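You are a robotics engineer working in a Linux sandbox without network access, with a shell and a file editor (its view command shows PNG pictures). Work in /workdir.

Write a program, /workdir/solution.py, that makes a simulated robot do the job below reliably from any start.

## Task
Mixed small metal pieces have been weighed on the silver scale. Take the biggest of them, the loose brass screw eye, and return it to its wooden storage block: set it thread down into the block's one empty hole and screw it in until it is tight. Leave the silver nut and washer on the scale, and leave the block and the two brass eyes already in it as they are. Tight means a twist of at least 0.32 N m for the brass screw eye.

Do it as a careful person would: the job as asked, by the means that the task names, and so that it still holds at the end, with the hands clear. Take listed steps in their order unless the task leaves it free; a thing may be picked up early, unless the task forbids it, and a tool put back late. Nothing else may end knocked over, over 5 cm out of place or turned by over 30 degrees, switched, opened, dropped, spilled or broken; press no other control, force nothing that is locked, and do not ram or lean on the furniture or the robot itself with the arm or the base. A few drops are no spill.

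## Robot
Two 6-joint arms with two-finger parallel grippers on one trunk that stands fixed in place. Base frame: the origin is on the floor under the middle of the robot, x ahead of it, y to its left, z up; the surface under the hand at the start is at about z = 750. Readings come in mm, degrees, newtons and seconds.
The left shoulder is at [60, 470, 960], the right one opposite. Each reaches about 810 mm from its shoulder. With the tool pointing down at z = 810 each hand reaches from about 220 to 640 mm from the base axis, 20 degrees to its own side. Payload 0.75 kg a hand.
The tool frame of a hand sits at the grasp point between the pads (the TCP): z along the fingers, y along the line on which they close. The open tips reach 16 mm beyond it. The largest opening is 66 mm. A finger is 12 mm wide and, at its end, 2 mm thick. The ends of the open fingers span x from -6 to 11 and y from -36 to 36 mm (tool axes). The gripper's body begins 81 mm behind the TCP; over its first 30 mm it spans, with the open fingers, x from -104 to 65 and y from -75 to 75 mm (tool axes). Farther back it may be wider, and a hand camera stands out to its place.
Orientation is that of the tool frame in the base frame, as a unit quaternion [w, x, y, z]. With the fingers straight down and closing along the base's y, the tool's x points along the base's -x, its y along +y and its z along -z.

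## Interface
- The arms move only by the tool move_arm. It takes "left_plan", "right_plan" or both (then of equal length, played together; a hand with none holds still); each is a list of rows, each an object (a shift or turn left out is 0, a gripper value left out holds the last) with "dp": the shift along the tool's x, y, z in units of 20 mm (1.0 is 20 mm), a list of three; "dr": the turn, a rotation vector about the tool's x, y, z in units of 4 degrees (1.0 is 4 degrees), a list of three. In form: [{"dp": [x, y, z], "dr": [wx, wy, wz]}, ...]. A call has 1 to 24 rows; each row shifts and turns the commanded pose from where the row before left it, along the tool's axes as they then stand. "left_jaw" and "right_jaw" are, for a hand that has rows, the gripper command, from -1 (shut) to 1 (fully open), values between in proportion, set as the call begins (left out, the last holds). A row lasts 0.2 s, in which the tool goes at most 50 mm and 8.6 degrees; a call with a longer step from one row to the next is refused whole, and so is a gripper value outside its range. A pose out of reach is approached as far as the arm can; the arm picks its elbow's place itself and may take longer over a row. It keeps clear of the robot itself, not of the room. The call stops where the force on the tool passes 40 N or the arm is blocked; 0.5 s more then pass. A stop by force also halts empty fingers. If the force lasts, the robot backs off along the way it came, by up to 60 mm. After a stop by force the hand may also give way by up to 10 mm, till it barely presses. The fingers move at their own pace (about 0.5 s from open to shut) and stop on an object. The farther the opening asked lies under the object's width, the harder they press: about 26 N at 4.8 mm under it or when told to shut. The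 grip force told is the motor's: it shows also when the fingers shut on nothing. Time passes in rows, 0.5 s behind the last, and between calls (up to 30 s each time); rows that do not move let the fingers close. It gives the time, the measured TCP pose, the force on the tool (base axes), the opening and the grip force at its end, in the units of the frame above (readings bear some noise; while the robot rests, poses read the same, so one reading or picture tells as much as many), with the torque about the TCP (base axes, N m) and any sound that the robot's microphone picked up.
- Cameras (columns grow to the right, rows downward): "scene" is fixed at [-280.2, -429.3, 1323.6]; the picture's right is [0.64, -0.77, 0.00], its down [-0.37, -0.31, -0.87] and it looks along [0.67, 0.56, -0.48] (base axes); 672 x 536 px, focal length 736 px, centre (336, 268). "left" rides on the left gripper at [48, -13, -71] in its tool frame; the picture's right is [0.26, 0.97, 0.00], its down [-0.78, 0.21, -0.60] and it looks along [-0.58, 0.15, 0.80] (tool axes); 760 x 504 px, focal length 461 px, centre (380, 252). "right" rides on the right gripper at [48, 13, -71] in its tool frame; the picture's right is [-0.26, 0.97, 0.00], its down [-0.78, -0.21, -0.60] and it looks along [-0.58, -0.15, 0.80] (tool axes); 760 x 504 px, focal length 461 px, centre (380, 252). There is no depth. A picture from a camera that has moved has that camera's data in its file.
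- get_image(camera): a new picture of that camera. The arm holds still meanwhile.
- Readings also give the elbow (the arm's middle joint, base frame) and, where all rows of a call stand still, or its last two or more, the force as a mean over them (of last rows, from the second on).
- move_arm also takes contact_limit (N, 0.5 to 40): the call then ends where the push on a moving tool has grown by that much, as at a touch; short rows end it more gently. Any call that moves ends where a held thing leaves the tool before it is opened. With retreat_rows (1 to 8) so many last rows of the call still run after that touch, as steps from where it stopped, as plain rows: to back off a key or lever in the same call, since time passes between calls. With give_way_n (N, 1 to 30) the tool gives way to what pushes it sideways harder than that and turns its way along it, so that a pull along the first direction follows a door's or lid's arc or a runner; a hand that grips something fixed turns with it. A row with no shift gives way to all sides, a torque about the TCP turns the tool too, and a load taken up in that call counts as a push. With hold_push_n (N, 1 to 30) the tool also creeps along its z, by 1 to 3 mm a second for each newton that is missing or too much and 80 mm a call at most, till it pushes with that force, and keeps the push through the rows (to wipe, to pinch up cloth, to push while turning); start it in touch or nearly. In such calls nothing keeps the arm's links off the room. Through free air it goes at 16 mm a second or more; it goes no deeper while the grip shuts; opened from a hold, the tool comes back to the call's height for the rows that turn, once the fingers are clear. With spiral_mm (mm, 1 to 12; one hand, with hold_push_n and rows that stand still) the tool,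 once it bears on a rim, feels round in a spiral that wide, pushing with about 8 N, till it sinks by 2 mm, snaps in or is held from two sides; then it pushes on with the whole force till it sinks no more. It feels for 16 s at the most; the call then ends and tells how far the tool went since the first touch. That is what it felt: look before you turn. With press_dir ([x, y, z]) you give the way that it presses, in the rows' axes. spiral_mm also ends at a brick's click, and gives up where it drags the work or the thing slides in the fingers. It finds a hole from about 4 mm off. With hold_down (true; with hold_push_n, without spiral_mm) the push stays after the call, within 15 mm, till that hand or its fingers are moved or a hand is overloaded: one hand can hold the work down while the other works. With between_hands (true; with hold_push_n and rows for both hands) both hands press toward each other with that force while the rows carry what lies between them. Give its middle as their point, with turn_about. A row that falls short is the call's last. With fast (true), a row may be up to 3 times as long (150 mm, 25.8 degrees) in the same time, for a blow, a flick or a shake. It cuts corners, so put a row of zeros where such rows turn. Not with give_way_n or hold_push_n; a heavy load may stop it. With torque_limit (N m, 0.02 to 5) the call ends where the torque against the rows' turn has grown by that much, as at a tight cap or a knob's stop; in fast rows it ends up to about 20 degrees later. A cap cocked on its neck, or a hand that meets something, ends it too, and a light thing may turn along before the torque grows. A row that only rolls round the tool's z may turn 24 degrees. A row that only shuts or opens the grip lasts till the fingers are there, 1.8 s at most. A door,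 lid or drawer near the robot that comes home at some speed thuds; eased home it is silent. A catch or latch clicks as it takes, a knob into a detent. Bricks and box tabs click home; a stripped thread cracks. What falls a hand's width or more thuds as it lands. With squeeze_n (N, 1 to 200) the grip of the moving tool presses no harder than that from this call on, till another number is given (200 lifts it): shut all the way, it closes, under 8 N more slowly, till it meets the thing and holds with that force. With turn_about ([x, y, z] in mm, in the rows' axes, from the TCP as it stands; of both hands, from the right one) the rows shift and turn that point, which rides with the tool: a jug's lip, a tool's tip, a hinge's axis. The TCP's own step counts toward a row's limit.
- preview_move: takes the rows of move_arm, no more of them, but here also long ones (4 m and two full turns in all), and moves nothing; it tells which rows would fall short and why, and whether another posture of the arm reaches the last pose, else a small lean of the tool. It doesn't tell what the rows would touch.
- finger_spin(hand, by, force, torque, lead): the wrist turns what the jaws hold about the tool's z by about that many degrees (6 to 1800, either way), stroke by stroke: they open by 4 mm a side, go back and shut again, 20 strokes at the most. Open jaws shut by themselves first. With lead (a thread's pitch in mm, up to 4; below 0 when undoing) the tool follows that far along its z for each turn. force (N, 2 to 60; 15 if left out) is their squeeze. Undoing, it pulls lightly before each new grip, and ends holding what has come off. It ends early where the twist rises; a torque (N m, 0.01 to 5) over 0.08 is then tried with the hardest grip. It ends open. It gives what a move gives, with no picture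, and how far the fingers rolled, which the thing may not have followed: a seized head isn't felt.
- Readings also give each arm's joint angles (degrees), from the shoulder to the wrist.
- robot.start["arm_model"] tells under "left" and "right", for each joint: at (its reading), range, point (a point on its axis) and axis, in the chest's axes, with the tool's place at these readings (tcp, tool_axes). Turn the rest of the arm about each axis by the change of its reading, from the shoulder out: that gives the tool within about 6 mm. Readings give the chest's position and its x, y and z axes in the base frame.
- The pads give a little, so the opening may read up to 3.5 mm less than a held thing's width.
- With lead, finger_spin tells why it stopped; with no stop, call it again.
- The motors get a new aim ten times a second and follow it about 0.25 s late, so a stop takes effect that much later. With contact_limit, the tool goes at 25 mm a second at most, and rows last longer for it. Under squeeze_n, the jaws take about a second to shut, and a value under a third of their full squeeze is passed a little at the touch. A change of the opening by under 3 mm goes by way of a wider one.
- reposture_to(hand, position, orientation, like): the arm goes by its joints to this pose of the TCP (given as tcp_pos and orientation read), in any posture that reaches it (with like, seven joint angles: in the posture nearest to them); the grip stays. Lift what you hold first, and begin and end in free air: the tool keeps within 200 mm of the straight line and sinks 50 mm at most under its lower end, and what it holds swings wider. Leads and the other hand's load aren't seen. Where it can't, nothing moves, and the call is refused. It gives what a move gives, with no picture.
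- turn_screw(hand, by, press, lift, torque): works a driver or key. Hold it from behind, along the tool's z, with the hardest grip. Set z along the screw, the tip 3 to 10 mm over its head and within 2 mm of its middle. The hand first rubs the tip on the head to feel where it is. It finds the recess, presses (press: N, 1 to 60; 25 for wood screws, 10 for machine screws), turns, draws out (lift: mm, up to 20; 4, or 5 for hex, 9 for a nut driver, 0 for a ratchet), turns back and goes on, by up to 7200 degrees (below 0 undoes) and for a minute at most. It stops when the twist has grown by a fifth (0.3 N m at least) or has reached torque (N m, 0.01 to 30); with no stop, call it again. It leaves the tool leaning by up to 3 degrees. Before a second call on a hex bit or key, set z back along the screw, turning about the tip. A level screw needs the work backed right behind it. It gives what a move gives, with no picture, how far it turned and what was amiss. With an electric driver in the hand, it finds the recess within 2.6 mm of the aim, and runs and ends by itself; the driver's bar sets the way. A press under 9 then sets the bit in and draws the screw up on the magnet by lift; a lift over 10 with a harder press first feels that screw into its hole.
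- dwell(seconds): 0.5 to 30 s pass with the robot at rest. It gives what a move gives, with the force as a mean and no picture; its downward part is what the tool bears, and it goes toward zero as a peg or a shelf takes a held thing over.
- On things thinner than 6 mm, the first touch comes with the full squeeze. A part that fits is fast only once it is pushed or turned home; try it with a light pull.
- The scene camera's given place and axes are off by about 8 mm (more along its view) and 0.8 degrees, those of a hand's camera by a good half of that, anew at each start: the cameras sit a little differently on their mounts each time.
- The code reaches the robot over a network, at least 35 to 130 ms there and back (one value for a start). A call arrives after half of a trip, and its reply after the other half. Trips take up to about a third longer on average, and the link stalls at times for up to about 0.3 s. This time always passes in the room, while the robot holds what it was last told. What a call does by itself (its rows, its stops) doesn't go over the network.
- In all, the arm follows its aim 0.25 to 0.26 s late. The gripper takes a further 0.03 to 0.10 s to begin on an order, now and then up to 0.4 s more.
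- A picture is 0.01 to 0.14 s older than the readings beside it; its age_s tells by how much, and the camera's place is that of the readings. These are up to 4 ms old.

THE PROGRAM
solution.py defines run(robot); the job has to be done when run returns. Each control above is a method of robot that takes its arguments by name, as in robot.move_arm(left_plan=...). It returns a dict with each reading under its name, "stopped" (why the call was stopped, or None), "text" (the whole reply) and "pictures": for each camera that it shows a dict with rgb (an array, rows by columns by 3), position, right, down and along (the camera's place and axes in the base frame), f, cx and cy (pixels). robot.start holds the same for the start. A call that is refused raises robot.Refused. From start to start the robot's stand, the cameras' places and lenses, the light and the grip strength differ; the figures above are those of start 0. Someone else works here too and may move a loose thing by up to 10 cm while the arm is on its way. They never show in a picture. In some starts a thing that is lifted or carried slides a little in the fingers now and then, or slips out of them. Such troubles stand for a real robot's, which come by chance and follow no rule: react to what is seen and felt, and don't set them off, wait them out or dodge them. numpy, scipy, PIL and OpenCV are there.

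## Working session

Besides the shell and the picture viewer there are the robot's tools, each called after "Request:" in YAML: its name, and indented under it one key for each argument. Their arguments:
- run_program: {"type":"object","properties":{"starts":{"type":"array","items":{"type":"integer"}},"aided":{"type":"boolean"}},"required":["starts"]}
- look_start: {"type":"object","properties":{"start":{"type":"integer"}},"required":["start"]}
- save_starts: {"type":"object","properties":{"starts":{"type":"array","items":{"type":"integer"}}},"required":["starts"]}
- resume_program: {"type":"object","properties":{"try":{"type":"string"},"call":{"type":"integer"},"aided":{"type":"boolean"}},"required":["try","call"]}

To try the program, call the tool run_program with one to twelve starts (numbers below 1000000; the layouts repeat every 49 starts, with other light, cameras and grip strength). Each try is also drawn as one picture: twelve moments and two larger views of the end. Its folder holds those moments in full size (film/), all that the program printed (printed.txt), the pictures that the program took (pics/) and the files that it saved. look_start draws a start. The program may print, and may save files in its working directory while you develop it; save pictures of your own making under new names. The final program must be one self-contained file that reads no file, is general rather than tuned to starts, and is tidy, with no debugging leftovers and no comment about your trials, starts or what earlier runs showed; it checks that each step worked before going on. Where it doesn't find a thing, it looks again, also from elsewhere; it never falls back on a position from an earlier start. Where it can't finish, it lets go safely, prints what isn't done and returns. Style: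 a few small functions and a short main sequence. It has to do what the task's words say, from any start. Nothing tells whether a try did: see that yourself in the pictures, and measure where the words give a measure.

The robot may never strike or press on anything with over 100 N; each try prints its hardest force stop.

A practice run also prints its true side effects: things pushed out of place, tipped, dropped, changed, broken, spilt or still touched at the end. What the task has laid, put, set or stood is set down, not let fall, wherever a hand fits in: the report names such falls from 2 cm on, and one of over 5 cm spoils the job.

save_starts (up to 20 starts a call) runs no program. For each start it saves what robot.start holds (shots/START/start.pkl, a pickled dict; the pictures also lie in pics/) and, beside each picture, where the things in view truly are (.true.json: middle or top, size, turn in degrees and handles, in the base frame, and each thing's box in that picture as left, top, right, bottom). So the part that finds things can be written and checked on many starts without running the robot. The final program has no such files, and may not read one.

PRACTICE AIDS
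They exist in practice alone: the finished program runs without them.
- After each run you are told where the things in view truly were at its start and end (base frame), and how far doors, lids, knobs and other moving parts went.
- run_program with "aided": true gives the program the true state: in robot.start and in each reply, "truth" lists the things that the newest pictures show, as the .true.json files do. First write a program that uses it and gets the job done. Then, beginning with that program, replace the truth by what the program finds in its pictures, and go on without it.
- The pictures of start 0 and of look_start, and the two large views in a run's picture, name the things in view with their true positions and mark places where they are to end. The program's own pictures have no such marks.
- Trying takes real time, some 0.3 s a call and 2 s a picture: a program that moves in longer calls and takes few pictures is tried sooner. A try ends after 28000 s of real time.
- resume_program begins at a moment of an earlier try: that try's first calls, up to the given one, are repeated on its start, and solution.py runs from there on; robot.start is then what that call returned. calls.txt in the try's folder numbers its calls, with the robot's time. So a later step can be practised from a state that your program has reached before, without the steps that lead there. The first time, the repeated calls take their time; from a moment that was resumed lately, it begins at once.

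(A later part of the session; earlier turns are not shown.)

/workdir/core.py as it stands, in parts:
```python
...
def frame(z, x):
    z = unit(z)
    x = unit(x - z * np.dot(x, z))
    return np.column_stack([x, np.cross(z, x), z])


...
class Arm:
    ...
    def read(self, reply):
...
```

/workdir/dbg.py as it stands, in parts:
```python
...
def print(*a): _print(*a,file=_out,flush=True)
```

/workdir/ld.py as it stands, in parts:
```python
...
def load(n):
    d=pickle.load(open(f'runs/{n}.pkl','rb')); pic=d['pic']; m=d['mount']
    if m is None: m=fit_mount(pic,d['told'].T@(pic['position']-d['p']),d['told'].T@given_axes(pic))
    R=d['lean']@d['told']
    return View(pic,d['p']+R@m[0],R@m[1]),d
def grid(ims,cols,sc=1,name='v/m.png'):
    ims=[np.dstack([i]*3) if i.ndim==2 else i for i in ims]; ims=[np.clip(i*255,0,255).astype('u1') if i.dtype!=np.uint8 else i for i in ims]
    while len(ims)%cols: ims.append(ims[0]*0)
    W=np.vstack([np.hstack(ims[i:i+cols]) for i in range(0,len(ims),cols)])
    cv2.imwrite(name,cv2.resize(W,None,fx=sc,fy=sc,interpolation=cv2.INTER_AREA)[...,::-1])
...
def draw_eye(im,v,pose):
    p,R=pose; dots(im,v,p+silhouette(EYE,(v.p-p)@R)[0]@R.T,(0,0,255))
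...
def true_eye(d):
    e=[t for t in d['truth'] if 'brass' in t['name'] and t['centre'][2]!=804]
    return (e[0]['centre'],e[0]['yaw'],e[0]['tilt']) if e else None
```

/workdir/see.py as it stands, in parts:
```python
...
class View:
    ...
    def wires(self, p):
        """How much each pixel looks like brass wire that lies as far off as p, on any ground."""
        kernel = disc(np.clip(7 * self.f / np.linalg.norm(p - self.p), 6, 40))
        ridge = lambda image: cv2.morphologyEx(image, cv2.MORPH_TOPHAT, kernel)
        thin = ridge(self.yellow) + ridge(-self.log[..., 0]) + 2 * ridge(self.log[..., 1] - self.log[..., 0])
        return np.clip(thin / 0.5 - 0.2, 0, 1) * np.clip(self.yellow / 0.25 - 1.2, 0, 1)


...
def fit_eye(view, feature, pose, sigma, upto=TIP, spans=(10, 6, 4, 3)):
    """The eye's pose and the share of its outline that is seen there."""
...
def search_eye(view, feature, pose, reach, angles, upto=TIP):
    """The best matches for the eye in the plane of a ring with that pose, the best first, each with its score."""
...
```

```bash
cd /workdir; cat see.py
```

```text
# ---------------------------------------------------------------- seeing

# Three edges of an open finger near its end (tool axes).
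FINGER = np.array([[[13.75, 47.01, -10.0], [8.31, 36.43, 16.0]],
                   [[7.3, 33.36, 17.18], [-2.0, 33.16, 16.86]],
                   [[-2.0, 33.35, 16.0], [-14.99, 36.94, -20.0]]])
# An eye has its origin in the middle of the ring, y through the ring and z toward the tip.
WIRE, RING, FORK, TIP, PITCH, SEATED = 3.0, 13.0, 22.7, 69.0, 3.5, 35.0
# The block has its origin at the empty hole, x toward the two eyes and z up.
BLOCK_TOP, BLOCK_HEIGHT, HOLE, STANDING = np.array([[-40, -35], [160, -35], [160, 35], [-40, 35]]), 45.0, 2.3, (60, 120)


def eye_balls():
    """The eye as a chain of balls: x, y, z and radius."""
    arc = [(RING * np.sin(a), 0, RING * np.cos(a), WIRE) for a in np.radians(np.arange(55, 306, 5))]
    legs = [np.linspace(end, (0, 0, FORK, WIRE), 15)[1:] for end in (arc[0], arc[-1])]
    return np.vstack([arc, *legs, [(0, 0, z, min(WIRE, 0.33 * (TIP - z))) for z in np.arange(FORK + 1, TIP, 1.2)]])


EYE = eye_balls()
STANDING_EYES = np.vstack([EYE[EYE[:, 2] < 32][:, [1, 0, 2, 3]] * [1, 1, -1, 1] + [x, 0, SEATED, 0] for x in STANDING])


def sample(image, uv):
    return map_coordinates(image, [uv[..., 1] - 0.5, uv[..., 0] - 0.5], order=1, mode='nearest')


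def disc(radius):
    return cv2.getStructuringElement(cv2.MORPH_ELLIPSE, (2 * int(radius) + 1,) * 2)


class View:
    """A picture together with the pose of its camera."""

    def __init__(self, picture, p, R):
        self.rgb, self.f, self.centre, self.p, self.R = picture['rgb'], picture['f'], [picture['cx'], picture['cy']], p, R
        self.log = np.log(cv2.GaussianBlur(self.rgb.astype(np.float32), (0, 0), 0.8) + 8)
        self.light = self.log[..., :2].mean(2)
        self.yellow = self.light - self.log[..., 2]

    def project(self, points, p=None, R=None):
        c = (points - (self.p if p is None else p)) @ (self.R if R is None else R)
        return self.centre + self.f * c[..., :2] / np.maximum(c[..., 2:], 1.0)

    def sees(self, uv):
        return np.all((uv > 4) & (uv < np.array(self.rgb.shape[1::-1]) - 4), axis=-1)

    def flatten(self, feature, p, u, v, reach, size=1.0):
        """The feature on the plane through p along u (columns) and v (rows), in cells of that size."""
        g = np.arange(-reach + size / 2, reach, size)
        uv = (self.project(p + g[None, :, None] * u + g[:, None, None] * v) - 0.5).astype(np.float32)
        return cv2.remap(feature, uv[..., 0], uv[..., 1], cv2.INTER_LINEAR), g

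    def wires(self, p):
        """How much each pixel looks like brass wire that lies as far off as p, on any ground."""
        kernel = disc(np.clip(7 * self.f / np.linalg.norm(p - self.p), 6, 40))
        ridge = lambda image: cv2.morphologyEx(image, cv2.MORPH_TOPHAT, kernel)
        thin = ridge(self.yellow) + ridge(-self.log[..., 0]) + 2 * ridge(self.log[..., 1] - self.log[..., 0])
        return np.clip(thin / 0.5 - 0.2, 0, 1) * np.clip(self.yellow / 0.25 - 1.2, 0, 1)


def fit_mount(picture, p0, R0):
    """The camera's pose in tool axes, from the outline of the open fingers, and how far the outline is missed."""
    view = View(picture, p0, R0)
    value = picture['rgb'].max(2).astype(np.float32)
    level = np.log(cv2.GaussianBlur(value, (0, 0), 1.5) + 10)
    shifts = np.stack(np.meshgrid(*[np.arange(-70, 71, 2)] * 2), -1).reshape(-1, 1, 2)
    s, found = np.arange(-8, 8.1, 0.25), []
    for sign in (-1, 1):
        edges = FINGER * [1, sign, 1]
        ends = view.project(edges)
        uv = np.linspace(ends[:, 0], ends[:, 1], 20)[3:-3].reshape(-1, 2)
        normal = np.tile([unit((b - a)[::-1] * [-sign, sign]) for a, b in ends], (14, 1))
        contrast = sample(level, uv + 4 * normal + shifts) - sample(level, uv - 4 * normal + shifts)
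        uv = uv + shifts[np.clip(contrast, -1, 0.8).mean(1).argmax()]
        rise = gaussian_filter1d(sample(value, uv[:, None] + normal[:, None] * s[:, None]), 4, order=1)
        found.append((np.tile(edges, (14, 1, 1)), uv + normal * s[rise.argmax(1), None]))
    edges, uv = (np.concatenate(part) for part in zip(*found))

    def misses(x):
        a, b = view.project(edges, p0 + x[:3], turn(np.radians(x[3:])) @ R0).transpose(1, 0, 2)
        across = (b - a)[:, ::-1] * [1, -1] / np.linalg.norm(b - a, axis=1)[:, None]
        return np.r_[((uv - a) * across).sum(1), x[:3] / 6, x[3:] / 0.4]

    fit = least_squares(misses, np.zeros(6), loss='soft_l1', f_scale=0.7)
    return p0 + fit.x[:3], turn(np.radians(fit.x[3:])) @ R0, np.percentile(np.abs(fit.fun[:-6]), 85)


def covered(points, balls, camera, margin):
    """Which points the balls hide, or stand behind, as seen from the camera."""
    rays, to_balls = points - camera, balls[:, :3] - camera
    along = rays @ to_balls.T / np.linalg.norm(rays, axis=1)[:, None]
    return np.any((to_balls ** 2).sum(1) - along ** 2 < np.maximum(balls[:, 3] + margin, 0) ** 2, axis=1)


def silhouette(balls, camera):
    """Points and outward normals of the outline of a chain of balls."""
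    rays = balls[:, :3] - camera
    rays /= np.linalg.norm(rays, axis=1)[:, None]
    u = np.cross(rays, frame(rays.mean(0), np.array([0.3, 0.5, 0.8]))[:, 0])
    u /= np.linalg.norm(u, axis=1)[:, None]
    normals = np.vstack([u * np.cos(a) + np.cross(rays, u) * np.sin(a) for a in np.radians(np.arange(0, 360, 12))])
    points = np.tile(balls[:, :3], (30, 1)) + normals * np.tile(balls[:, 3:], (30, 1))
    keep = np.flatnonzero(~covered(points, balls, camera, -0.05))
    keep = keep[np.unique(np.round(points[keep] / 1.5), axis=0, return_index=True)[1]]
    return points[keep], normals[keep]


def find_edges(view, feature, points, normals, span, width=1):
    """Looks along each normal for the place where the feature falls; gives it, the normal in the picture and the fall."""
    uv = view.project(points)
    normal = view.project(points + 0.1 * normals) - uv
    normal /= np.linalg.norm(normal, axis=1)[:, None]
    s = np.arange(-span - 3, span + 3.1, 0.25)
    line = uv[:, None] + normal[:, None] * s[:, None]
    profile = np.mean([sample(feature, line + k * normal[:, None, ::-1] * [1, -1]) for k in np.linspace(-width, width, 3)], 0)
    fall = -16 * gaussian_filter1d(profile, 4, order=1, mode='nearest')
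    best = (fall * np.exp(-0.5 * (s / span) ** 2) * (np.abs(s) <= span)).argmax(1)
    uv = uv + normal * s[best, None]
    return uv, normal, fall[np.arange(len(best)), best] * view.sees(uv)


def fit_pose(view, edges_of, pose, sigma, spans):
    """Fits a thing's pose to its edges; sigma tells how far the pose may be off, along and about its own axes.
    Gives the pose, and for each edge point how well it is met."""
    p0, R0 = pose
    moved = lambda x: (p0 + R0 @ x[:3], R0 @ turn(np.radians(x[3:6])))
    x = np.zeros(7)
    for span in spans:
        points, uv, normal, weight, swells = edges_of(*moved(x), span)

        def misses(x):
            p, R = moved(x)
            return ((view.project(p + points @ R.T) - uv) * normal).sum(1) + x[6] * swells

        x = least_squares(lambda x: np.r_[misses(x) * weight, 2 * x / np.r_[sigma, 0.3]], x, loss='cauchy', f_scale=0.3 * span).x
    return moved(x), np.minimum(weight, 1) * (np.abs(misses(x)) < 1.5), points


def fit_eye(view, feature, pose, sigma, upto=TIP, spans=(10, 6, 4, 3)):
    """The eye's pose and the share of its outline that is seen there."""
    def edges_of(p, R, span):
        points, normals = silhouette(EYE, (view.p - p) @ R)
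        points, normals = points[points[:, 2] < upto], normals[points[:, 2] < upto]
        uv, normal, fall = find_edges(view, feature, p + points @ R.T, normals @ R.T, span)
        return points, uv, normal, np.clip(fall / 0.2 - 0.2, 0, 1), 1.0

    pose, met, _ = fit_pose(view, edges_of, pose, sigma, spans)
    return pose, met.mean()


def eye_pattern(degrees, upto):
    """The eye from above in cells of 1 mm, turned by that much: plus on the wire and minus beside it."""
    wire, beside = np.zeros((2, 400, 400), np.float32)
    for x, _, z, r in EYE[EYE[:, 2] < upto]:
        at = np.round(200 + 4 * rot(Z, degrees)[:2, :2] @ [z - (upto - 16) / 2, x]).astype(int).tolist()
        cv2.circle(wire, at, int(4 * r), 1, -1)
        cv2.circle(beside, at, int(4 * r) + 22, 1, -1)
    beside -= wire
    return 16 * cv2.resize(wire / wire.sum() - beside / beside.sum(), (100, 100), interpolation=cv2.INTER_AREA)


def search_eye(view, feature, pose, reach, angles, upto=TIP):
    """The best matches for the eye in the plane of a ring with that pose, the best first, each with its score."""
    p, R = pose
    flat, g = view.flatten(feature, p, R[:, 2], R[:, 0], reach + 50)
    scores = np.array([cv2.matchTemplate(flat, eye_pattern(a, upto), cv2.TM_CCORR) for a in angles])
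    best = scores.max(0)
    for _ in range(3):
        _, score, _, (column, row) = cv2.minMaxLoc(best)
        turned = R @ rot(Y, angles[scores[:, row, column].argmax()])
        yield (p + (column - reach) * R[:, 2] + (row - reach) * R[:, 0] - turned[:, 2] * (upto - 16) / 2, turned), score
        cv2.circle(best, (column, row), 20, -1, -1)


def block_rim():
    """Points along the rim of the block's top, and normals that point inward."""
    corners = np.c_[BLOCK_TOP, np.zeros(4)]
    sides = [np.linspace(a, b, int(np.linalg.norm(b - a) / 2.5))[2:-2] for a, b in zip(corners, np.roll(corners, -1, 0))]
    return np.vstack(sides), np.vstack([np.tile(np.cross(Z, unit(side[-1] - side[0])), (len(side), 1)) for side in sides])


def fit_block(view, pose, sigma, spans, held=None):
    """The block's pose from its rim, its two eyes and the hole; and the share of each that is seen."""
    ring = np.array([rot(Z, a)[:, 0] for a in range(0, 360, 15)])
    clear = 1 - cv2.dilate(((view.yellow < 0.4) & (view.light < 4.4)).astype(np.uint8), disc(8))
    parts = []

    def edges_of(p, R, span):
        camera = (view.p - p) @ R
        parts.clear()
        for (points, normals), feature, full, width, swells in (
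                (block_rim(), view.yellow - 0.5 * view.light, 0.08, 3, 0),
                (silhouette(STANDING_EYES, camera), view.yellow, 0.4, 1, 1),
                ((HOLE * ring, ring), -view.light, 0.25, 0, 0)):
            world = p + points @ R.T
            uv = view.project(world)
            shown = view.sees(uv) & (sample(clear, uv) > 0.5)
            if held is not None:
                shown &= ~covered(world, held, view.p, 1.2)
            if not swells:
                shown &= ~covered(points, STANDING_EYES, camera, 2.0)
            uv, normal, fall = find_edges(view, feature, world[shown], normals[shown] @ R.T, span, width)
            weight = np.clip(fall / full - 0.2, 0, 0.5 if swells else 1)
            parts.append((points[shown], uv, normal, weight, np.full(len(uv), swells)))
        return [np.concatenate(part) for part in zip(*parts)]

    pose, met, _ = fit_pose(view, edges_of, pose, sigma, spans)
    return pose, [(part > 0.3).sum() for part in np.split(met, np.cumsum([len(part[0]) for part in parts])[:-1])]


def search_block(view, p, reach):
    """Likely poses of the block: a dark spot for the hole, with two brass rings in a row beside it."""
    flat, g = view.flatten(view.light, p, X, Y, reach, 0.5)
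    around = cv2.erode(cv2.GaussianBlur(flat, (0, 0), 1), disc(10) - np.pad(disc(7), 3))
    spots = cv2.GaussianBlur(around - cv2.GaussianBlur(flat, (0, 0), 1.7), (0, 0), 1)
    brass = cv2.GaussianBlur(view.wires(p), (0, 0), 4)
    found = []
    for _ in range(6):
        _, depth, _, (column, row) = cv2.minMaxLoc(spots)
        cv2.circle(spots, (column, row), 20, -1, -1)
        hole = p + [g[column], g[row], 0]
        for R in [rot(Z, a) for a in range(0, 360, 2)] * (depth > 0.2):
            for stretch in (0.92, 1.0, 1.08):
                uv = view.project(hole + STANDING_EYES[:, :3] * [stretch, 1, 1] @ R.T)
                found.append((np.sqrt(sample(brass, uv) * view.sees(uv) + 1e-6).mean(), hole, R))
    return sorted(found, key=lambda item: -item[0])[:1]
```

```bash
cd /workdir; cat dbg.py exp13.py ld.py a2.py pk.py chk.py; cat last.sh
```

```text
import pickle, time
np.set_printoptions(linewidth=220, suppress=True, precision=2)
LOG=[]; SHOT=[0]
_play=Arm.play
def play(self,rows,**o):
    try: _play(self,rows,**o)
    finally:
        qc=self.inverse(*self.aim,self.q)
        LOG.append((self.side,self.q,qc,self.force,self.torque,self.forward(self.q)[2],self.sag.copy(),self.width))
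Arm.play=play
_move=Arm.move
MOV=[]
def move(self,*a,**k):
    q0=self.q; _move(self,*a,**k); MOV.append((self.side,q0,self.q,self.inverse(*self.aim,self.q),*self.last,self.sag.copy(),self.slack,self.forward(self.q)[2]))
Arm.move=move
_go=Arm.go
def go(self,p,R,*a,**k):
    n=len(LOG); _go(self,p,R,*a,**k); print(f'   {self.side[0]} go',np.asarray(p),'n',len(LOG)-n,'err',self.p-p,np.degrees(rotvec(self.R@R.T)),'q',np.degrees(self.q).round(0),'w',self.width)
Arm.go=go
def short(r):
    return [(t['name'][:5],[int(c) for c in t['centre']],t.get('yaw'),t.get('tilt')) for t in r.get('truth',[]) if 'brass' in t['name'] or 'block' in t['name']]
_print=print; _out=open('dbg.txt','w')
def print(*a): _print(*a,file=_out,flush=True)
def shot(arm,name):
    r=arm.robot.get_image(camera=arm.side); pic=r['pictures'][arm.side]
    pickle.dump(dict(pic=pic,p=arm.p,told=arm.told,lean=arm.lean,width=arm.width,truth=r.get('truth'),side=arm.side,mount=getattr(arm,'mount',None)),open(name+'.pkl','wb'))
    print(name,short(r)); arm.truth=r.get('truth')
    if arm.width>65:
        p,R,miss=fit_mount(pic,arm.told.T@(pic['position']-arm.p),arm.told.T@given_axes(pic))
        if miss<getattr(arm,'miss',99): arm.mount,arm.miss=(p,R),miss
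        print('   mount',p,miss)
    return View(pic,arm.p+arm.R@arm.mount[0],arm.R@arm.mount[1])
def run(robot):
    L,A=Arm(robot,'left'),Arm(robot,'right')
    try: main(L,A)
    finally: pickle.dump((LOG,MOV),open('log.pkl','wb'))
def main(L,A):
    shot(L,'l0'); shot(A,'r0')
    A.go(np.array([370,-170,1020.]),DOWN@rot(Y,22),5); shot(A,'r1')
    blk=np.array([t for t in A.truth if 'block' in t['name']][0]['centre'])
    L.go(np.array([370,130,1000.]),DOWN@rot(Y,22),5); v=shot(L,'l1'); F=brass(v.rgb)
    e=np.array([t for t in L.truth if 'brass' in t['name'] and t['tilt']>45][0]['centre'])
    p,R,s=search_eye(v,F,e,frame(X,Y),50,range(0,360,8))
    p,R,s=fit_eye([(v,F)],p,R); print(p,R[:,2],s)
    for h,b in ((45,45),(15,18)):
        G=frame(-Z,-R[:,2]); g=p+R[:,2]*34-G[:,0]*2.5+14*Z
        L.go(g+h*Z+G[:,0]*b,G,2)
        v=shot(L,f'l2_{h}'); F=brass(v.rgb)
        p,R,s=search_eye(v,F,p,R,25,range(-8,9,4)); p,R,s=fit_eye([(v,F)],p,R); print(p,R[:,2],R[:,1],s)
        if s<.6: return
    G=frame(-Z,-R[:,2]); g=p+R[:,2]*35-G[:,0]*2.5+14*Z
    L.jaws(20); L.go(g+7*Z,G); L.move(g-2*Z,G,step=4,free=False); print('down',g,L.p,L.force)
    L.jaws(0); print('closed',L.width,L.p)
    L.go(L.p+40*Z,G,3); shot(L,'l3')
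    a=unit([0,1,-1]); n=unit([0,1,1])
    H=np.array([330,np.clip(p[1],70,170),845.]); LR=frame(-n,-a)
    L.go(H+a*35-LR[:,0]*2.5+n*14,LR); shot(L,'l4')
    p,R=H,frame(a,X)
    A.go(H-a*90+n*20,frame(a,n),5)
    for i,(d,up) in enumerate(((45,15),(25,0))):
        n=R[:,1]*np.sign(R[2,1]); a=R[:,2]
        A.go(p-a*d+n*up,frame(a,n),2); v=shot(A,f'r2_{i}'); F=brass(v.rgb)
        p,R,s=search_eye(v,F,p,R,25,range(-12,13,4),upto=30); p,R,s=fit_eye([(v,F)],p,R,upto=32); print(p,R[:,2],R[:,1],s)
        if s<.5: return
    a=R[:,2]; G=frame(a,-R[:,0]*np.sign(R[0,0]))
    A.move(p-a*45,A.R); A.go(p-a*45,G,3); shot(A,'r3')
    A.go(p-a*22,G,2); shot(A,'r4'); A.jaws(30)
    A.go(p-G[:,0],G,step=10); shot(A,'r5')
    A.jaws(0); print('closed',A.width); shot(A,'r6')
    L.jaws(33); L.go(L.p-L.R[:,2]*40+L.R[:,0]*20,L.R,5); shot(A,'r7'); shot(L,'l5')
    L.go(L.p+[0,60,60],L.R,8)
    A.go(np.array([330,H[1]-90,900]),DOWN,5); shot(A,'r8')
    hole=np.array([blk[0],blk[1]+60,795])
    A.go(hole+[-20,-30,135],DOWN,2); shot(A,'r9')
    A.go(hole+[-10,0,95],DOWN); shot(A,'r10')
    A.go(hole+[0,0,80],DOWN); shot(A,'r11')
    A.go(hole+[0,0,80],DOWN@rot(Z,-90)); shot(A,'r12')
    A.go(hole+[0,0,80],DOWN@rot(Z,-180)); shot(A,'r13')
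    # lay it on the table for pictures
    A.go(hole+[0,0,100],DOWN,5); A.go(hole+[0,100,100],DOWN,5); A.go(hole+[0,100,30],DOWN,2); A.jaws(66); A.go(hole+[40,70,200],DOWN@rot(Y,22),5); shot(A,'r14')
    e=[t for t in A.truth if 'brass' in t['name'] and t['tilt']>45]
    if e:
        e=np.array(e[0]['centre'])
        A.go(e+[-45,0,110],DOWN,5); shot(A,'r15')
import pickle,glob,time,sys,os
exec(open('core.py').read()); exec(open('see.py' if os.path.exists('see.py') else 'vis.py').read())
np.set_printoptions(linewidth=220, suppress=True, precision=2)
def load(n):
    d=pickle.load(open(f'runs/{n}.pkl','rb')); pic=d['pic']; m=d['mount']
    if m is None: m=fit_mount(pic,d['told'].T@(pic['position']-d['p']),d['told'].T@given_axes(pic))
    R=d['lean']@d['told']
    return View(pic,d['p']+R@m[0],R@m[1]),d
def grid(ims,cols,sc=1,name='v/m.png'):
    ims=[np.dstack([i]*3) if i.ndim==2 else i for i in ims]; ims=[np.clip(i*255,0,255).astype('u1') if i.dtype!=np.uint8 else i for i in ims]
    while len(ims)%cols: ims.append(ims[0]*0)
    W=np.vstack([np.hstack(ims[i:i+cols]) for i in range(0,len(ims),cols)])
    cv2.imwrite(name,cv2.resize(W,None,fx=sc,fy=sc,interpolation=cv2.INTER_AREA)[...,::-1])
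def dots(im,v,pts,col=(255,0,255),r=14):
    for u in v.project(pts):
        if abs(u).max()<3000: cv2.circle(im,tuple(np.round((u-.5)*16).astype(int).tolist()),r,col,-1,cv2.LINE_AA,4)
def draw_eye(im,v,pose):
    p,R=pose; dots(im,v,p+silhouette(EYE,(v.p-p)@R)[0]@R.T,(0,0,255))
def draw_block(im,v,pose):
    p,R=pose; dots(im,v,p+np.vstack([block_rim()[0],silhouette(STANDING_EYES,(v.p-p)@R)[0],[0,0,0]])@R.T)
def true_eye(d):
    e=[t for t in d['truth'] if 'brass' in t['name'] and t['centre'][2]!=804]
    return (e[0]['centre'],e[0]['yaw'],e[0]['tilt']) if e else None
exec(open('ld.py').read())
ims=[]
for s in (1,2,4):
    pose=None
    for n in ('r9','r10','r11','r12','r13','r14'):
        v,d=load(f'022_start{s}/{n}'); t=time.time()
        if n in('r9','r14'):
            f=search_block(v,np.r_[d['p'][:2],795],200)
            if not f: print('none'); continue
            sc,h,R=f[0]; pose=(h,R)
        else: sc=0
        t1=time.time()
        pose,met=fit_block(v,pose,(15,15,15,5,5,5),(20,12,8,5,3,3))
        print(s,n,round(sc,2),pose[0],np.degrees(swing(Z,pose[1][:,2])),round(np.degrees(np.arctan2(pose[1][1,0],pose[1][0,0])),1),[int(m) for m in met],round(t1-t,2),round(time.time()-t1,2))
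        im=v.rgb.copy(); draw_block(im,v,pose); ims.append(im[:300])
grid([ims[i] for i in (0,2,3,5,6,8,10,11,12,14,15,17)],3,.7)
import sys,pickle,cv2,numpy as np,os
cols=int(sys.argv[1]); sc=float(os.environ.get('SC',.5)); ims=[]
for n in sys.argv[2:]:
    f='runs/'+n
    if os.path.exists(f+'.png'): im=cv2.imread(f+'.png')
    elif os.path.exists(f+'.pkl'): im=pickle.load(open(f+'.pkl','rb'))['pic']['rgb'][...,::-1]
    else: continue
    c=np.zeros((536,760,3),'u1'); c[:im.shape[0],:im.shape[1]]=im[:536,:760]; cv2.putText(c,n[-14:],(5,25),0,.8,(0,255,0),2); ims.append(c[:506])
while len(ims)%cols: ims.append(ims[0]*0)
W=np.vstack([np.hstack(ims[i:i+cols]) for i in range(0,len(ims),cols)])
cv2.imwrite('v/m.png',cv2.resize(W,None,fx=sc,fy=sc,interpolation=cv2.INTER_AREA))
import symtable,builtins,sys
src=open(sys.argv[1] if len(sys.argv)>1 else 'solution.py').read()
top=symtable.symtable(src,'s','exec'); g={s.get_name() for s in top.get_symbols() if s.is_assigned() or s.is_imported() or s.is_namespace()}
used=set()
def walk(t):
    for s in t.get_symbols():
        if s.is_referenced() and (s.is_global() or t is top):
            used.add(s.get_name())
            if s.get_name() not in g and not hasattr(builtins,s.get_name()): print('UNDEFINED',s.get_name(),'in',t.get_name())
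    for c in t.get_children(): walk(c)
walk(top)
if len(sys.argv)>1: print('unused',g-used-{'run'})
ls -d runs/* | tail -1
```

```bash
cd /workdir; cat vis.py; ls runs | tail -12; ls runs/022_start1 shots | head -80
```

```text
from scipy.ndimage import map_coordinates, gaussian_filter1d

# Outline of an open finger near its end (tool frame, mm): back edge, end edge, far edge.
FINGER_EDGES = np.array([[[8.31, 36.43, 16.0], [13.75, 47.01, -10.0]][::-1],
                         [[7.3, 33.36, 17.18], [-2.0, 33.16, 16.86]],
                         [[-2.0, 33.35, 16.0], [-14.99, 36.94, -20.0]]])
WIRE, RING, NECK, TIP = 3.0, 13.0, 33.0, 69.0

def sample(image, uv):
    return map_coordinates(image, [uv[..., 1] - 0.5, uv[..., 0] - 0.5], order=1, mode='constant')

class View:
    def __init__(self, picture, p, R):
        self.rgb, self.f, self.centre = picture['rgb'], picture['f'], np.array([picture['cx'], picture['cy']])
        self.p, self.R = p, R
    def project(self, points):
        c = (np.asarray(points, float) - self.p) @ self.R
        return self.centre + self.f * c[..., :2] / np.maximum(c[..., 2:], 1.0)
    def ray(self, uv):
        return unit(self.R @ np.r_[(np.asarray(uv) - self.centre) / self.f, 1.0])
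    def on_plane(self, uv, point, normal=(0, 0, 1)):
        ray = self.ray(uv)
        return self.p + ray * np.dot(np.asarray(point) - self.p, normal) / np.dot(ray, normal)

def given_axes(picture):
    return Rotation.from_matrix(np.column_stack([picture[k] for k in ('right', 'down', 'along')])).as_matrix()

def fit_mount(picture, p0, R0):
    """Camera pose in the tool frame, from the outline of the open fingers."""
    value = picture['rgb'].max(2).astype(np.float32)
    level = np.log(cv2.GaussianBlur(value, (0, 0), 1.5) + 10)
    shifts = np.stack(np.meshgrid(*[np.arange(-70, 71, 2)] * 2), -1).reshape(-1, 1, 2)
    view, found = View(picture, p0, R0), []
    for sign in (-1, 1):
        edges = FINGER_EDGES * [1, sign, 1]
        ends = view.project(edges)
        t = np.linspace(0.15, 0.85, 14)[:, None, None]
        uv = (ends[:, 0] + (ends[:, 1] - ends[:, 0]) * t).reshape(-1, 2)
        normal = np.tile([unit((b - a)[::-1] * [-sign, sign]) for a, b in ends], (14, 1))
        score = np.clip(sample(level, uv + 4 * normal + shifts) - sample(level, uv - 4 * normal + shifts), -1, 0.8).mean(1)
        uv = uv + shifts[score.argmax()]
        s = np.arange(-8, 8.1, 0.25)
        slope = gaussian_filter1d(sample(value, uv[:, None] + normal[:, None] * s[:, None]), 4, axis=1, order=1)
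        found.append((np.tile(edges, (14, 1, 1)), uv + normal * s[slope.argmax(1)][:, None]))
    edges, uv = (np.concatenate(a) for a in zip(*found))
    def misses(x):
        a, b = View(picture, p0 + x[:3], turn(np.radians(x[3:])) @ R0).project(edges).transpose(1, 0, 2)
        along = (b - a) / np.linalg.norm(b - a, axis=1)[:, None]
        return np.r_[(uv - a)[:, 0] * along[:, 1] - (uv - a)[:, 1] * along[:, 0], x[:3] / 6, x[3:] / 0.4]
    fit = least_squares(misses, np.zeros(6), loss='soft_l1', f_scale=0.7)
    return p0 + fit.x[:3], turn(np.radians(fit.x[3:])) @ R0, np.percentile(np.abs(fit.fun[:-6]), 85)

def eye_line():
    """Points and tangents of the eye's wire: x across the ring, y through it, z from its middle to the tip."""
    a = np.radians(np.linspace(55, 305, 26))
    arc = RING * np.column_stack([np.sin(a), 0 * a, np.cos(a)])
    points, tangents = [arc], [np.column_stack([np.cos(a), 0 * a, -np.sin(a)])]
    for end in (arc[0], arc[-1]):
        way = unit([0, 0, RING / np.cos(a[0])] - end)
        points.append(end + np.outer([2.5, 5, 7.5], way)); tangents.append(np.tile(way, (3, 1)))
    z = np.arange(28.0, TIP - 5, 2.0)
    points.append(np.outer(z, [0, 0, 1])); tangents.append(np.tile([0, 0, 1.0], (len(z), 1)))
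    return np.vstack(points), np.vstack(tangents)

def brass(rgb):
    c = cv2.GaussianBlur(rgb.astype(np.float32), (0, 0), 0.8)
    s = (c[..., 0] + c[..., 1] - 2 * c[..., 2]) / (c.sum(2) + 40)
    return np.clip((s - 0.1) / 0.22, 0, 1)

def eye_template(deg, upto=TIP):
    t = np.zeros((400, 400), np.float32)
    a = np.radians(np.linspace(55, 305, 40))
    line = np.vstack([[upto - 4, 0], [22.7, 0], RING * np.column_stack([np.cos(a), np.sin(a)]), [22.7, 0]]) - [(upto - 16) / 2, 0]
    line = line @ rot([0, 0, 1], deg)[:2, :2].T
    cv2.polylines(t, [np.round(line * 4 + 199.5).astype(np.int32)], False, 1.0, 24)
    near = cv2.dilate(t, cv2.getStructuringElement(cv2.MORPH_ELLIPSE, (41, 41))) - t
    t = cv2.resize(t / t.sum() - near / near.sum(), (100, 100), interpolation=cv2.INTER_AREA) * 16
    return t

def search_eye(view, feature, p, R, reach, angles, upto=TIP):
    """Best match of the eye in the plane through p that R's x and z span; returns pose and score."""
    g = np.arange(-reach - 50, reach + 50) + 0.5
    uv = view.project(p + g[None, :, None] * R[:, 2] + g[:, None, None] * R[:, 0]).astype(np.float32) - 0.5
    flat = cv2.remap(feature, uv[..., 0], uv[..., 1], cv2.INTER_LINEAR)
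    best = (-1,)
    for deg in angles:
        _, score, _, at = cv2.minMaxLoc(cv2.matchTemplate(flat, eye_template(deg, upto), cv2.TM_CCORR))
        best = max(best, (score, deg, at))
    score, deg, at = best
    Re = R @ rot([0, 1, 0], deg)
    return p + (at[0] - reach) * R[:, 2] + (at[1] - reach) * R[:, 0] - Re[:, 2] * (upto - 16) / 2, Re, score

def wire_points(view, feature, p, R, span):
    points, tangents = eye_line()
    world = p + points @ R.T
    uv = view.project(world)
    along = view.project(world + 0.1 * tangents @ R.T) - uv
    normal = along[:, ::-1] * [1, -1] / np.linalg.norm(along, axis=1)[:, None]
    scale = view.f / ((world - view.p) @ view.R[:, 2])
    s = np.arange(-span - 5, span + 5.01, 0.1)
    profile = sample(feature, uv[:, None] + (normal * scale[:, None])[:, None] * s[:, None])
    k = np.arange(-5, 5.01, 0.1)
    kernel = np.where(np.abs(k) <= WIRE, 1 / 61, -1 / 40)
    score = np.array([np.correlate(row, kernel) for row in profile])
    offset = s[50:-50][score.argmax(1)]
    return uv + normal * (scale * offset)[:, None], normal, np.clip(score.max(1) - 0.25, 0, 0.5) * 2

def fit_eye(views, p, R, sigma_p=(10, 10, 10), sigma_deg=(4, 10, 4), upto=TIP):
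    """Refines the eye's pose; sigmas are along and about the eye's own axes."""
    points = eye_line()[0]
    x = np.zeros(6)
    pose = lambda x: (p + R @ x[:3], R @ turn(np.radians(x[3:])))
    for span in (4, 2.5, 1.5, 1.5):
        seen = [(view, *wire_points(view, feature, *pose(x), span)) for view, feature in views]
        def misses(x):
            pe, Re = pose(x)
            return np.concatenate([((v.project(pe + points @ Re.T) - uv) * n).sum(1) * w * (points[:, 2] < upto) for v, uv, n, w in seen]
                                  + [x / np.r_[sigma_p, sigma_deg] * 2])
        fit = least_squares(misses, x, loss='soft_l1')
        x = fit.x
    return (*pose(x), np.mean([(w * (np.abs(m) < 2))[points[:, 2] < upto].mean() for (v, uv, n, w), m in zip(seen, fit.fun[:-6].reshape(len(seen), -1))]))

def draw(view, p, R, name):
    im = view.rgb.copy()
    for u in view.project(p + np.vstack([eye_line()[0], [0, 0, TIP]]) @ R.T): cv2.circle(im, tuple(np.round((u - .5) * 16).astype(int).tolist()), 20, (255, 0, 255), -1, cv2.LINE_AA, 4)
    cv2.imwrite(name + '.png', im[..., ::-1])

def look(arm, name=None):
    picture = arm.snap(name)['pictures'][arm.side]
    if not hasattr(arm, 'mount'):
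        p, R, miss = fit_mount(picture, arm.R.T @ (picture['position'] - arm.p), arm.R.T @ given_axes(picture))
        print('mount', arm.side, p, miss); arm.mount = p, R
    return View(picture, arm.p + arm.R @ arm.mount[0], arm.R @ arm.mount[1])
017_start0
018_start0
019_start0
020_start0
020_start1
020_start2
020_start3
021_start1
022_start1
022_start2
022_start3
022_start4
runs/022_start1:
calls.txt
dbg.txt
film
film.png
l0.pkl
l1.pkl
l2_15.pkl
l2_45.pkl
l3.pkl
l4.pkl
l5.pkl
log.pkl
pics
printed.txt
r0.pkl
r1.pkl
r10.pkl
r11.pkl
r12.pkl
r13.pkl
r14.pkl
r15.pkl
r2_0.pkl
r2_1.pkl
r3.pkl
r4.pkl
r5.pkl
r6.pkl
r7.pkl
r8.pkl
r9.pkl
solution.py

shots:
0
1
10
11
12
13
14
15
16
17
18
19
2
20
21
22
23
24
25
26
27
28
29
3
30
31
32
33
34
35
36
37
38
39
4
40
41
42
43
44
45
46
47
48
49
```

```bash
cd /workdir; SC=.5 python3 pk.py 4 022_start1/l0 022_start1/r0 022_start1/l1 022_start1/r1 022_start1/l2_45 022_start1/l2_15 022_start1/l3 022_start1/l4 022_start1/r2_0 022_start1/r2_1 022_start1/r4 022_start1/r6 022_start1/r9 022_start1/r11 022_start1/r12 022_start1/r15
```

```text
(no output)
```

View /workdir/v/m.png

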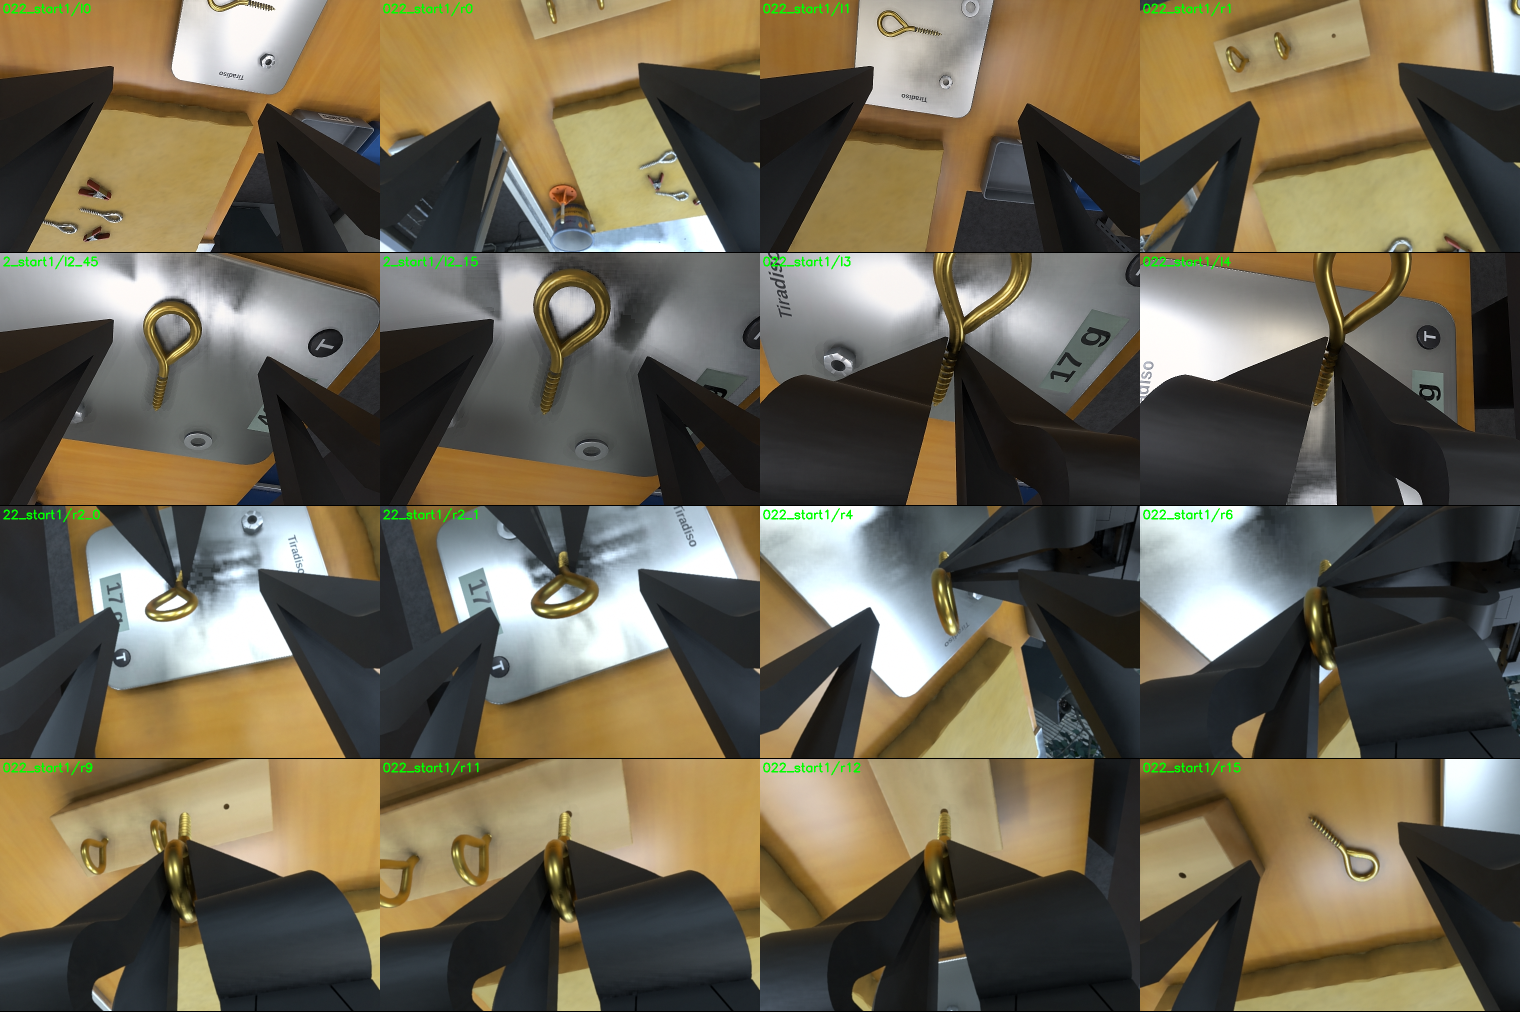

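```bash
cd /workdir; cat >> ld.py <<'E'
def given_axes(picture):
    return Rotation.from_matrix(np.column_stack([picture[k] for k in ('right', 'down', 'along')])).as_matrix()
E
cat > a3.py <<'E'
exec(open('ld.py').read())
ims=[]
for s in (1,2,3,4):
  for kind in ('yellow','wires'):
    pose=None
    for n in ('l1','l2_45','l2_15','r14','r15'):
        try: v,d=load(f'022_start{s}/{n}')
        except: continue
        t=time.time()
        z=771 if n[0]=='l' else 753
        c=np.r_[d['p'][:2],z]
        F=np.clip(v.yellow/0.6-.2,0,1) if kind=='yellow' else v.wires(c)
        res=[]
        for ps,sc in search_eye(v,F,(c,frame(X,Y)),150,range(0,360,8)):
            ps,m=fit_eye(v,v.yellow,ps,(8,8,8,3,8,3))
            res.append((ps,sc,m))
        ps,sc,m=max(res,key=lambda r:r[2])
        print(s,kind,n,[(round(a,2),round(float(b),2)) for _,a,b in res],ps[0]+26.5*ps[1][:,2],ps[1][:,2],true_eye(d),round(time.time()-t,2))
        if kind=='wires': im=v.rgb.copy(); draw_eye(im,v,ps); ims.append(im[:340,100:660])
grid(ims,5,.6)
E
python3 a3.py
```

```text
1 yellow l1 [(0.55, 0.95), (0.35, 0.53), (0.33, 0.65)] [312.42  82.95 757.1 ] [-0.06  1.   -0.02] ([330.0, 91.0, 771.0], -95.0, 90) 0.69
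1 yellow l2_45 [(0.76, 0.98), (0.41, 0.45), (0.4, 0.47)] [320.08  79.86 768.27] [-0.07  1.   -0.06] ([330.0, 91.0, 771.0], -95.0, 90) 0.63
1 yellow l2_15 [(0.79, 0.98), (0.43, 0.46), (0.42, 0.39)] [322.59  81.15 770.87] [-0.08  1.   -0.06] ([330.0, 91.0, 771.0], -95.0, 90) 0.57
1 yellow r14 [(0.24, 0.31), (0.21, 0.07), (0.21, 0.06)] [ 385.91 -238.97  748.9 ] [ 0.83 -0.55 -0.1 ] ([344.0, -53.0, 753.0], -104.0, 90) 0.57
1 yellow r15 [(0.42, 0.76), (0.28, 0.01), (0.27, 0.44)] [345.95 -52.53 742.64] [-0.85 -0.52 -0.1 ] ([344.0, -53.0, 753.0], -104.0, 90) 0.57
1 wires l1 [(0.56, 0.95), (0.37, 0.49), (0.35, 0.65)] [312.42  82.95 757.1 ] [-0.06  1.   -0.02] ([330.0, 91.0, 771.0], -95.0, 90) 0.59
1 wires l2_45 [(0.8, 0.98), (0.43, 0.46), (0.43, 0.46)] [320.08  79.86 768.27] [-0.07  1.   -0.06] ([330.0, 91.0, 771.0], -95.0, 90) 0.82
1 wires l2_15 [(0.82, 0.98), (0.45, 0.46), (0.44, 0.39)] [322.59  81.15 770.87] [-0.08  1.   -0.06] ([330.0, 91.0, 771.0], -95.0, 90) 0.94
1 wires r14 [(0.42, 0.58), (0.32, 0.75), (0.28, 0.45)] [ 314.87 -212.68  834.92] [0.13 0.85 0.5 ] ([344.0, -53.0, 753.0], -104.0, 90) 0.57
1 wires r15 [(0.59, 0.75), (0.31, 0.38), (0.28, 0.44)] [345.75 -52.66 742.92] [-0.85 -0.52 -0.1 ] ([344.0, -53.0, 753.0], -104.0, 90) 0.7
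2 yellow l1 [(0.59, 0.98), (0.32, 0.57), (0.32, 0.54)] [327.27 135.35 767.88] [ 0.01  1.   -0.01] ([330.0, 141.0, 771.0], -95.0, 90) 0.54
2 yellow l2_45 [(0.73, 0.99), (0.38, 0.41), (0.35, 0.49)] [328.75 141.13 768.76] [0.01 1.   0.02] ([330.0, 141.0, 771.0], -95.0, 90) 0.55
2 yellow l2_15 [(0.76, 0.96), (0.4, 0.36), (0.38, 0.43)] [328.8  141.11 769.99] [ 0.01  1.   -0.01] ([330.0, 141.0, 771.0], -95.0, 90) 0.6
2 yellow r14 [(0.21, 0.27), (0.2, 0.06), (0.2, 0.0)] [ 396.43 -229.    645.57] [ 0.81 -0.58 -0.  ] ([320.0, -49.0, 753.0], -81.0, 90) 0.54
2 yellow r15 [(0.32, 0.79), (0.26, 0.0), (0.25, 0.0)] [324.78 -45.36 753.48] [-0.83  0.56 -0.05] ([320.0, -49.0, 753.0], -81.0, 90) 0.51
2 wires l1 [(0.59, 0.98), (0.36, 0.48), (0.33, 0.57)] [327.27 135.35 767.88] [ 0.01  1.   -0.01] ([330.0, 141.0, 771.0], -95.0, 90) 0.56
2 wires l2_45 [(0.79, 0.99), (0.41, 0.45), (0.38, 0.48)] [328.75 141.13 768.76] [0.01 1.   0.02] ([330.0, 141.0, 771.0], -95.0, 90) 0.78
2 wires l2_15 [(0.8, 0.96), (0.42, 0.36), (0.4, 0.43)] [328.8  141.11 769.99] [ 0.01  1.   -0.01] ([330.0, 141.0, 771.0], -95.0, 90) 0.93
2 wires r14 [(0.44, 0.78), (0.29, 0.44), (0.25, 0.41)] [328.97 -58.34 750.65] [-0.81  0.59 -0.02] ([320.0, -49.0, 753.0], -81.0, 90) 0.62
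2 wires r15 [(0.56, 0.79), (0.4, 0.37), (0.39, 0.37)] [324.78 -45.36 753.48] [-0.83  0.56 -0.05] ([320.0, -49.0, 753.0], -81.0, 90) 0.84
3 yellow l1 [(0.56, 0.9), (0.34, 0.69), (0.33, 0.51)] [332.46 200.38 768.06] [ 0.04  1.   -0.01] ([330.0, 191.0, 771.0], -95.0, 90) 0.62
3 yellow l2_45 [(0.79, 0.97), (0.38, 0.45), (0.37, 0.52)] [332.17 196.92 770.58] [0.05 1.   0.04] ([330.0, 191.0, 771.0], -95.0, 90) 0.64
3 yellow l2_15 [(0.77, 0.86), (0.39, 0.3), (0.37, 0.31)] [331.11 195.88 770.6 ] [0.05 1.   0.03] ([330.0, 191.0, 771.0], -95.0, 90) 0.6
3 wires l1 [(0.59, 0.9), (0.38, 0.47), (0.36, 0.51)] [332.46 200.38 768.06] [ 0.04  1.   -0.01] ([330.0, 191.0, 771.0], -95.0, 90) 0.64
3 wires l2_45 [(0.84, 0.97), (0.41, 0.45), (0.4, 0.43)] [332.17 196.92 770.58] [0.05 1.   0.04] ([330.0, 191.0, 771.0], -95.0, 90) 0.84
3 wires l2_15 [(0.81, 0.86), (0.4, 0.3), (0.39, 0.29)] [331.11 195.88 770.6 ] [0.05 1.   0.03] ([330.0, 191.0, 771.0], -95.0, 90) 1.05
4 yellow l1 [(0.66, 0.98), (0.38, 0.49), (0.36, 0.64)] [326.78  80.62 766.47] [ 0.04  0.99 -0.16] ([330.0, 91.0, 771.0], -95.0, 90) 0.57
4 yellow l2_45 [(0.83, 0.99), (0.44, 0.47), (0.41, 0.5)] [329.74  89.18 767.83] [ 0.04  1.   -0.  ] ([330.0, 91.0, 771.0], -95.0, 90) 0.59
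4 yellow l2_15 [(0.87, 0.97), (0.44, 0.41), (0.42, 0.46)] [328.69  89.94 769.61] [ 0.04  1.   -0.01] ([330.0, 91.0, 771.0], -95.0, 90) 0.55
4 yellow r14 [(0.22, 0.18), (0.21, 0.0), (0.2, 0.18)] [354.11   1.36 836.19] [ 0.78  0.62 -0.  ] ([305.0, -97.0, 776.0], -87.0, 55) 0.58
4 yellow r15 [(0.26, 0.0), (0.25, 0.31), (0.25, 0.36)] [304.08  22.04 759.51] [ 0.97 -0.03  0.23] ([305.0, -97.0, 776.0], -87.0, 55) 0.64
4 wires l1 [(0.7, 0.98), (0.4, 0.47), (0.38, 0.64)] [326.78  80.62 766.47] [ 0.04  0.99 -0.16] ([330.0, 91.0, 771.0], -95.0, 90) 0.6
4 wires l2_45 [(0.85, 0.99), (0.45, 0.47), (0.42, 0.5)] [329.74  89.18 767.83] [ 0.04  1.   -0.  ] ([330.0, 91.0, 771.0], -95.0, 90) 0.79
4 wires l2_15 [(0.9, 0.97), (0.44, 0.41), (0.44, 0.46)] [328.69  89.94 769.61] [ 0.04  1.   -0.01] ([330.0, 91.0, 771.0], -95.0, 90) 0.93
4 wires r14 [(0.53, 0.53), (0.34, 0.37), (0.27, 0.34)] [ 298.39 -110.98  767.03] [0.09 0.89 0.44] ([305.0, -97.0, 776.0], -87.0, 55) 0.67
4 wires r15 [(0.45, 0.76), (0.42, 0.51), (0.31, 0.38)] [300.11 -98.65 781.54] [-0.34  0.94  0.05] ([305.0, -97.0, 776.0], -87.0, 55) 0.75
```

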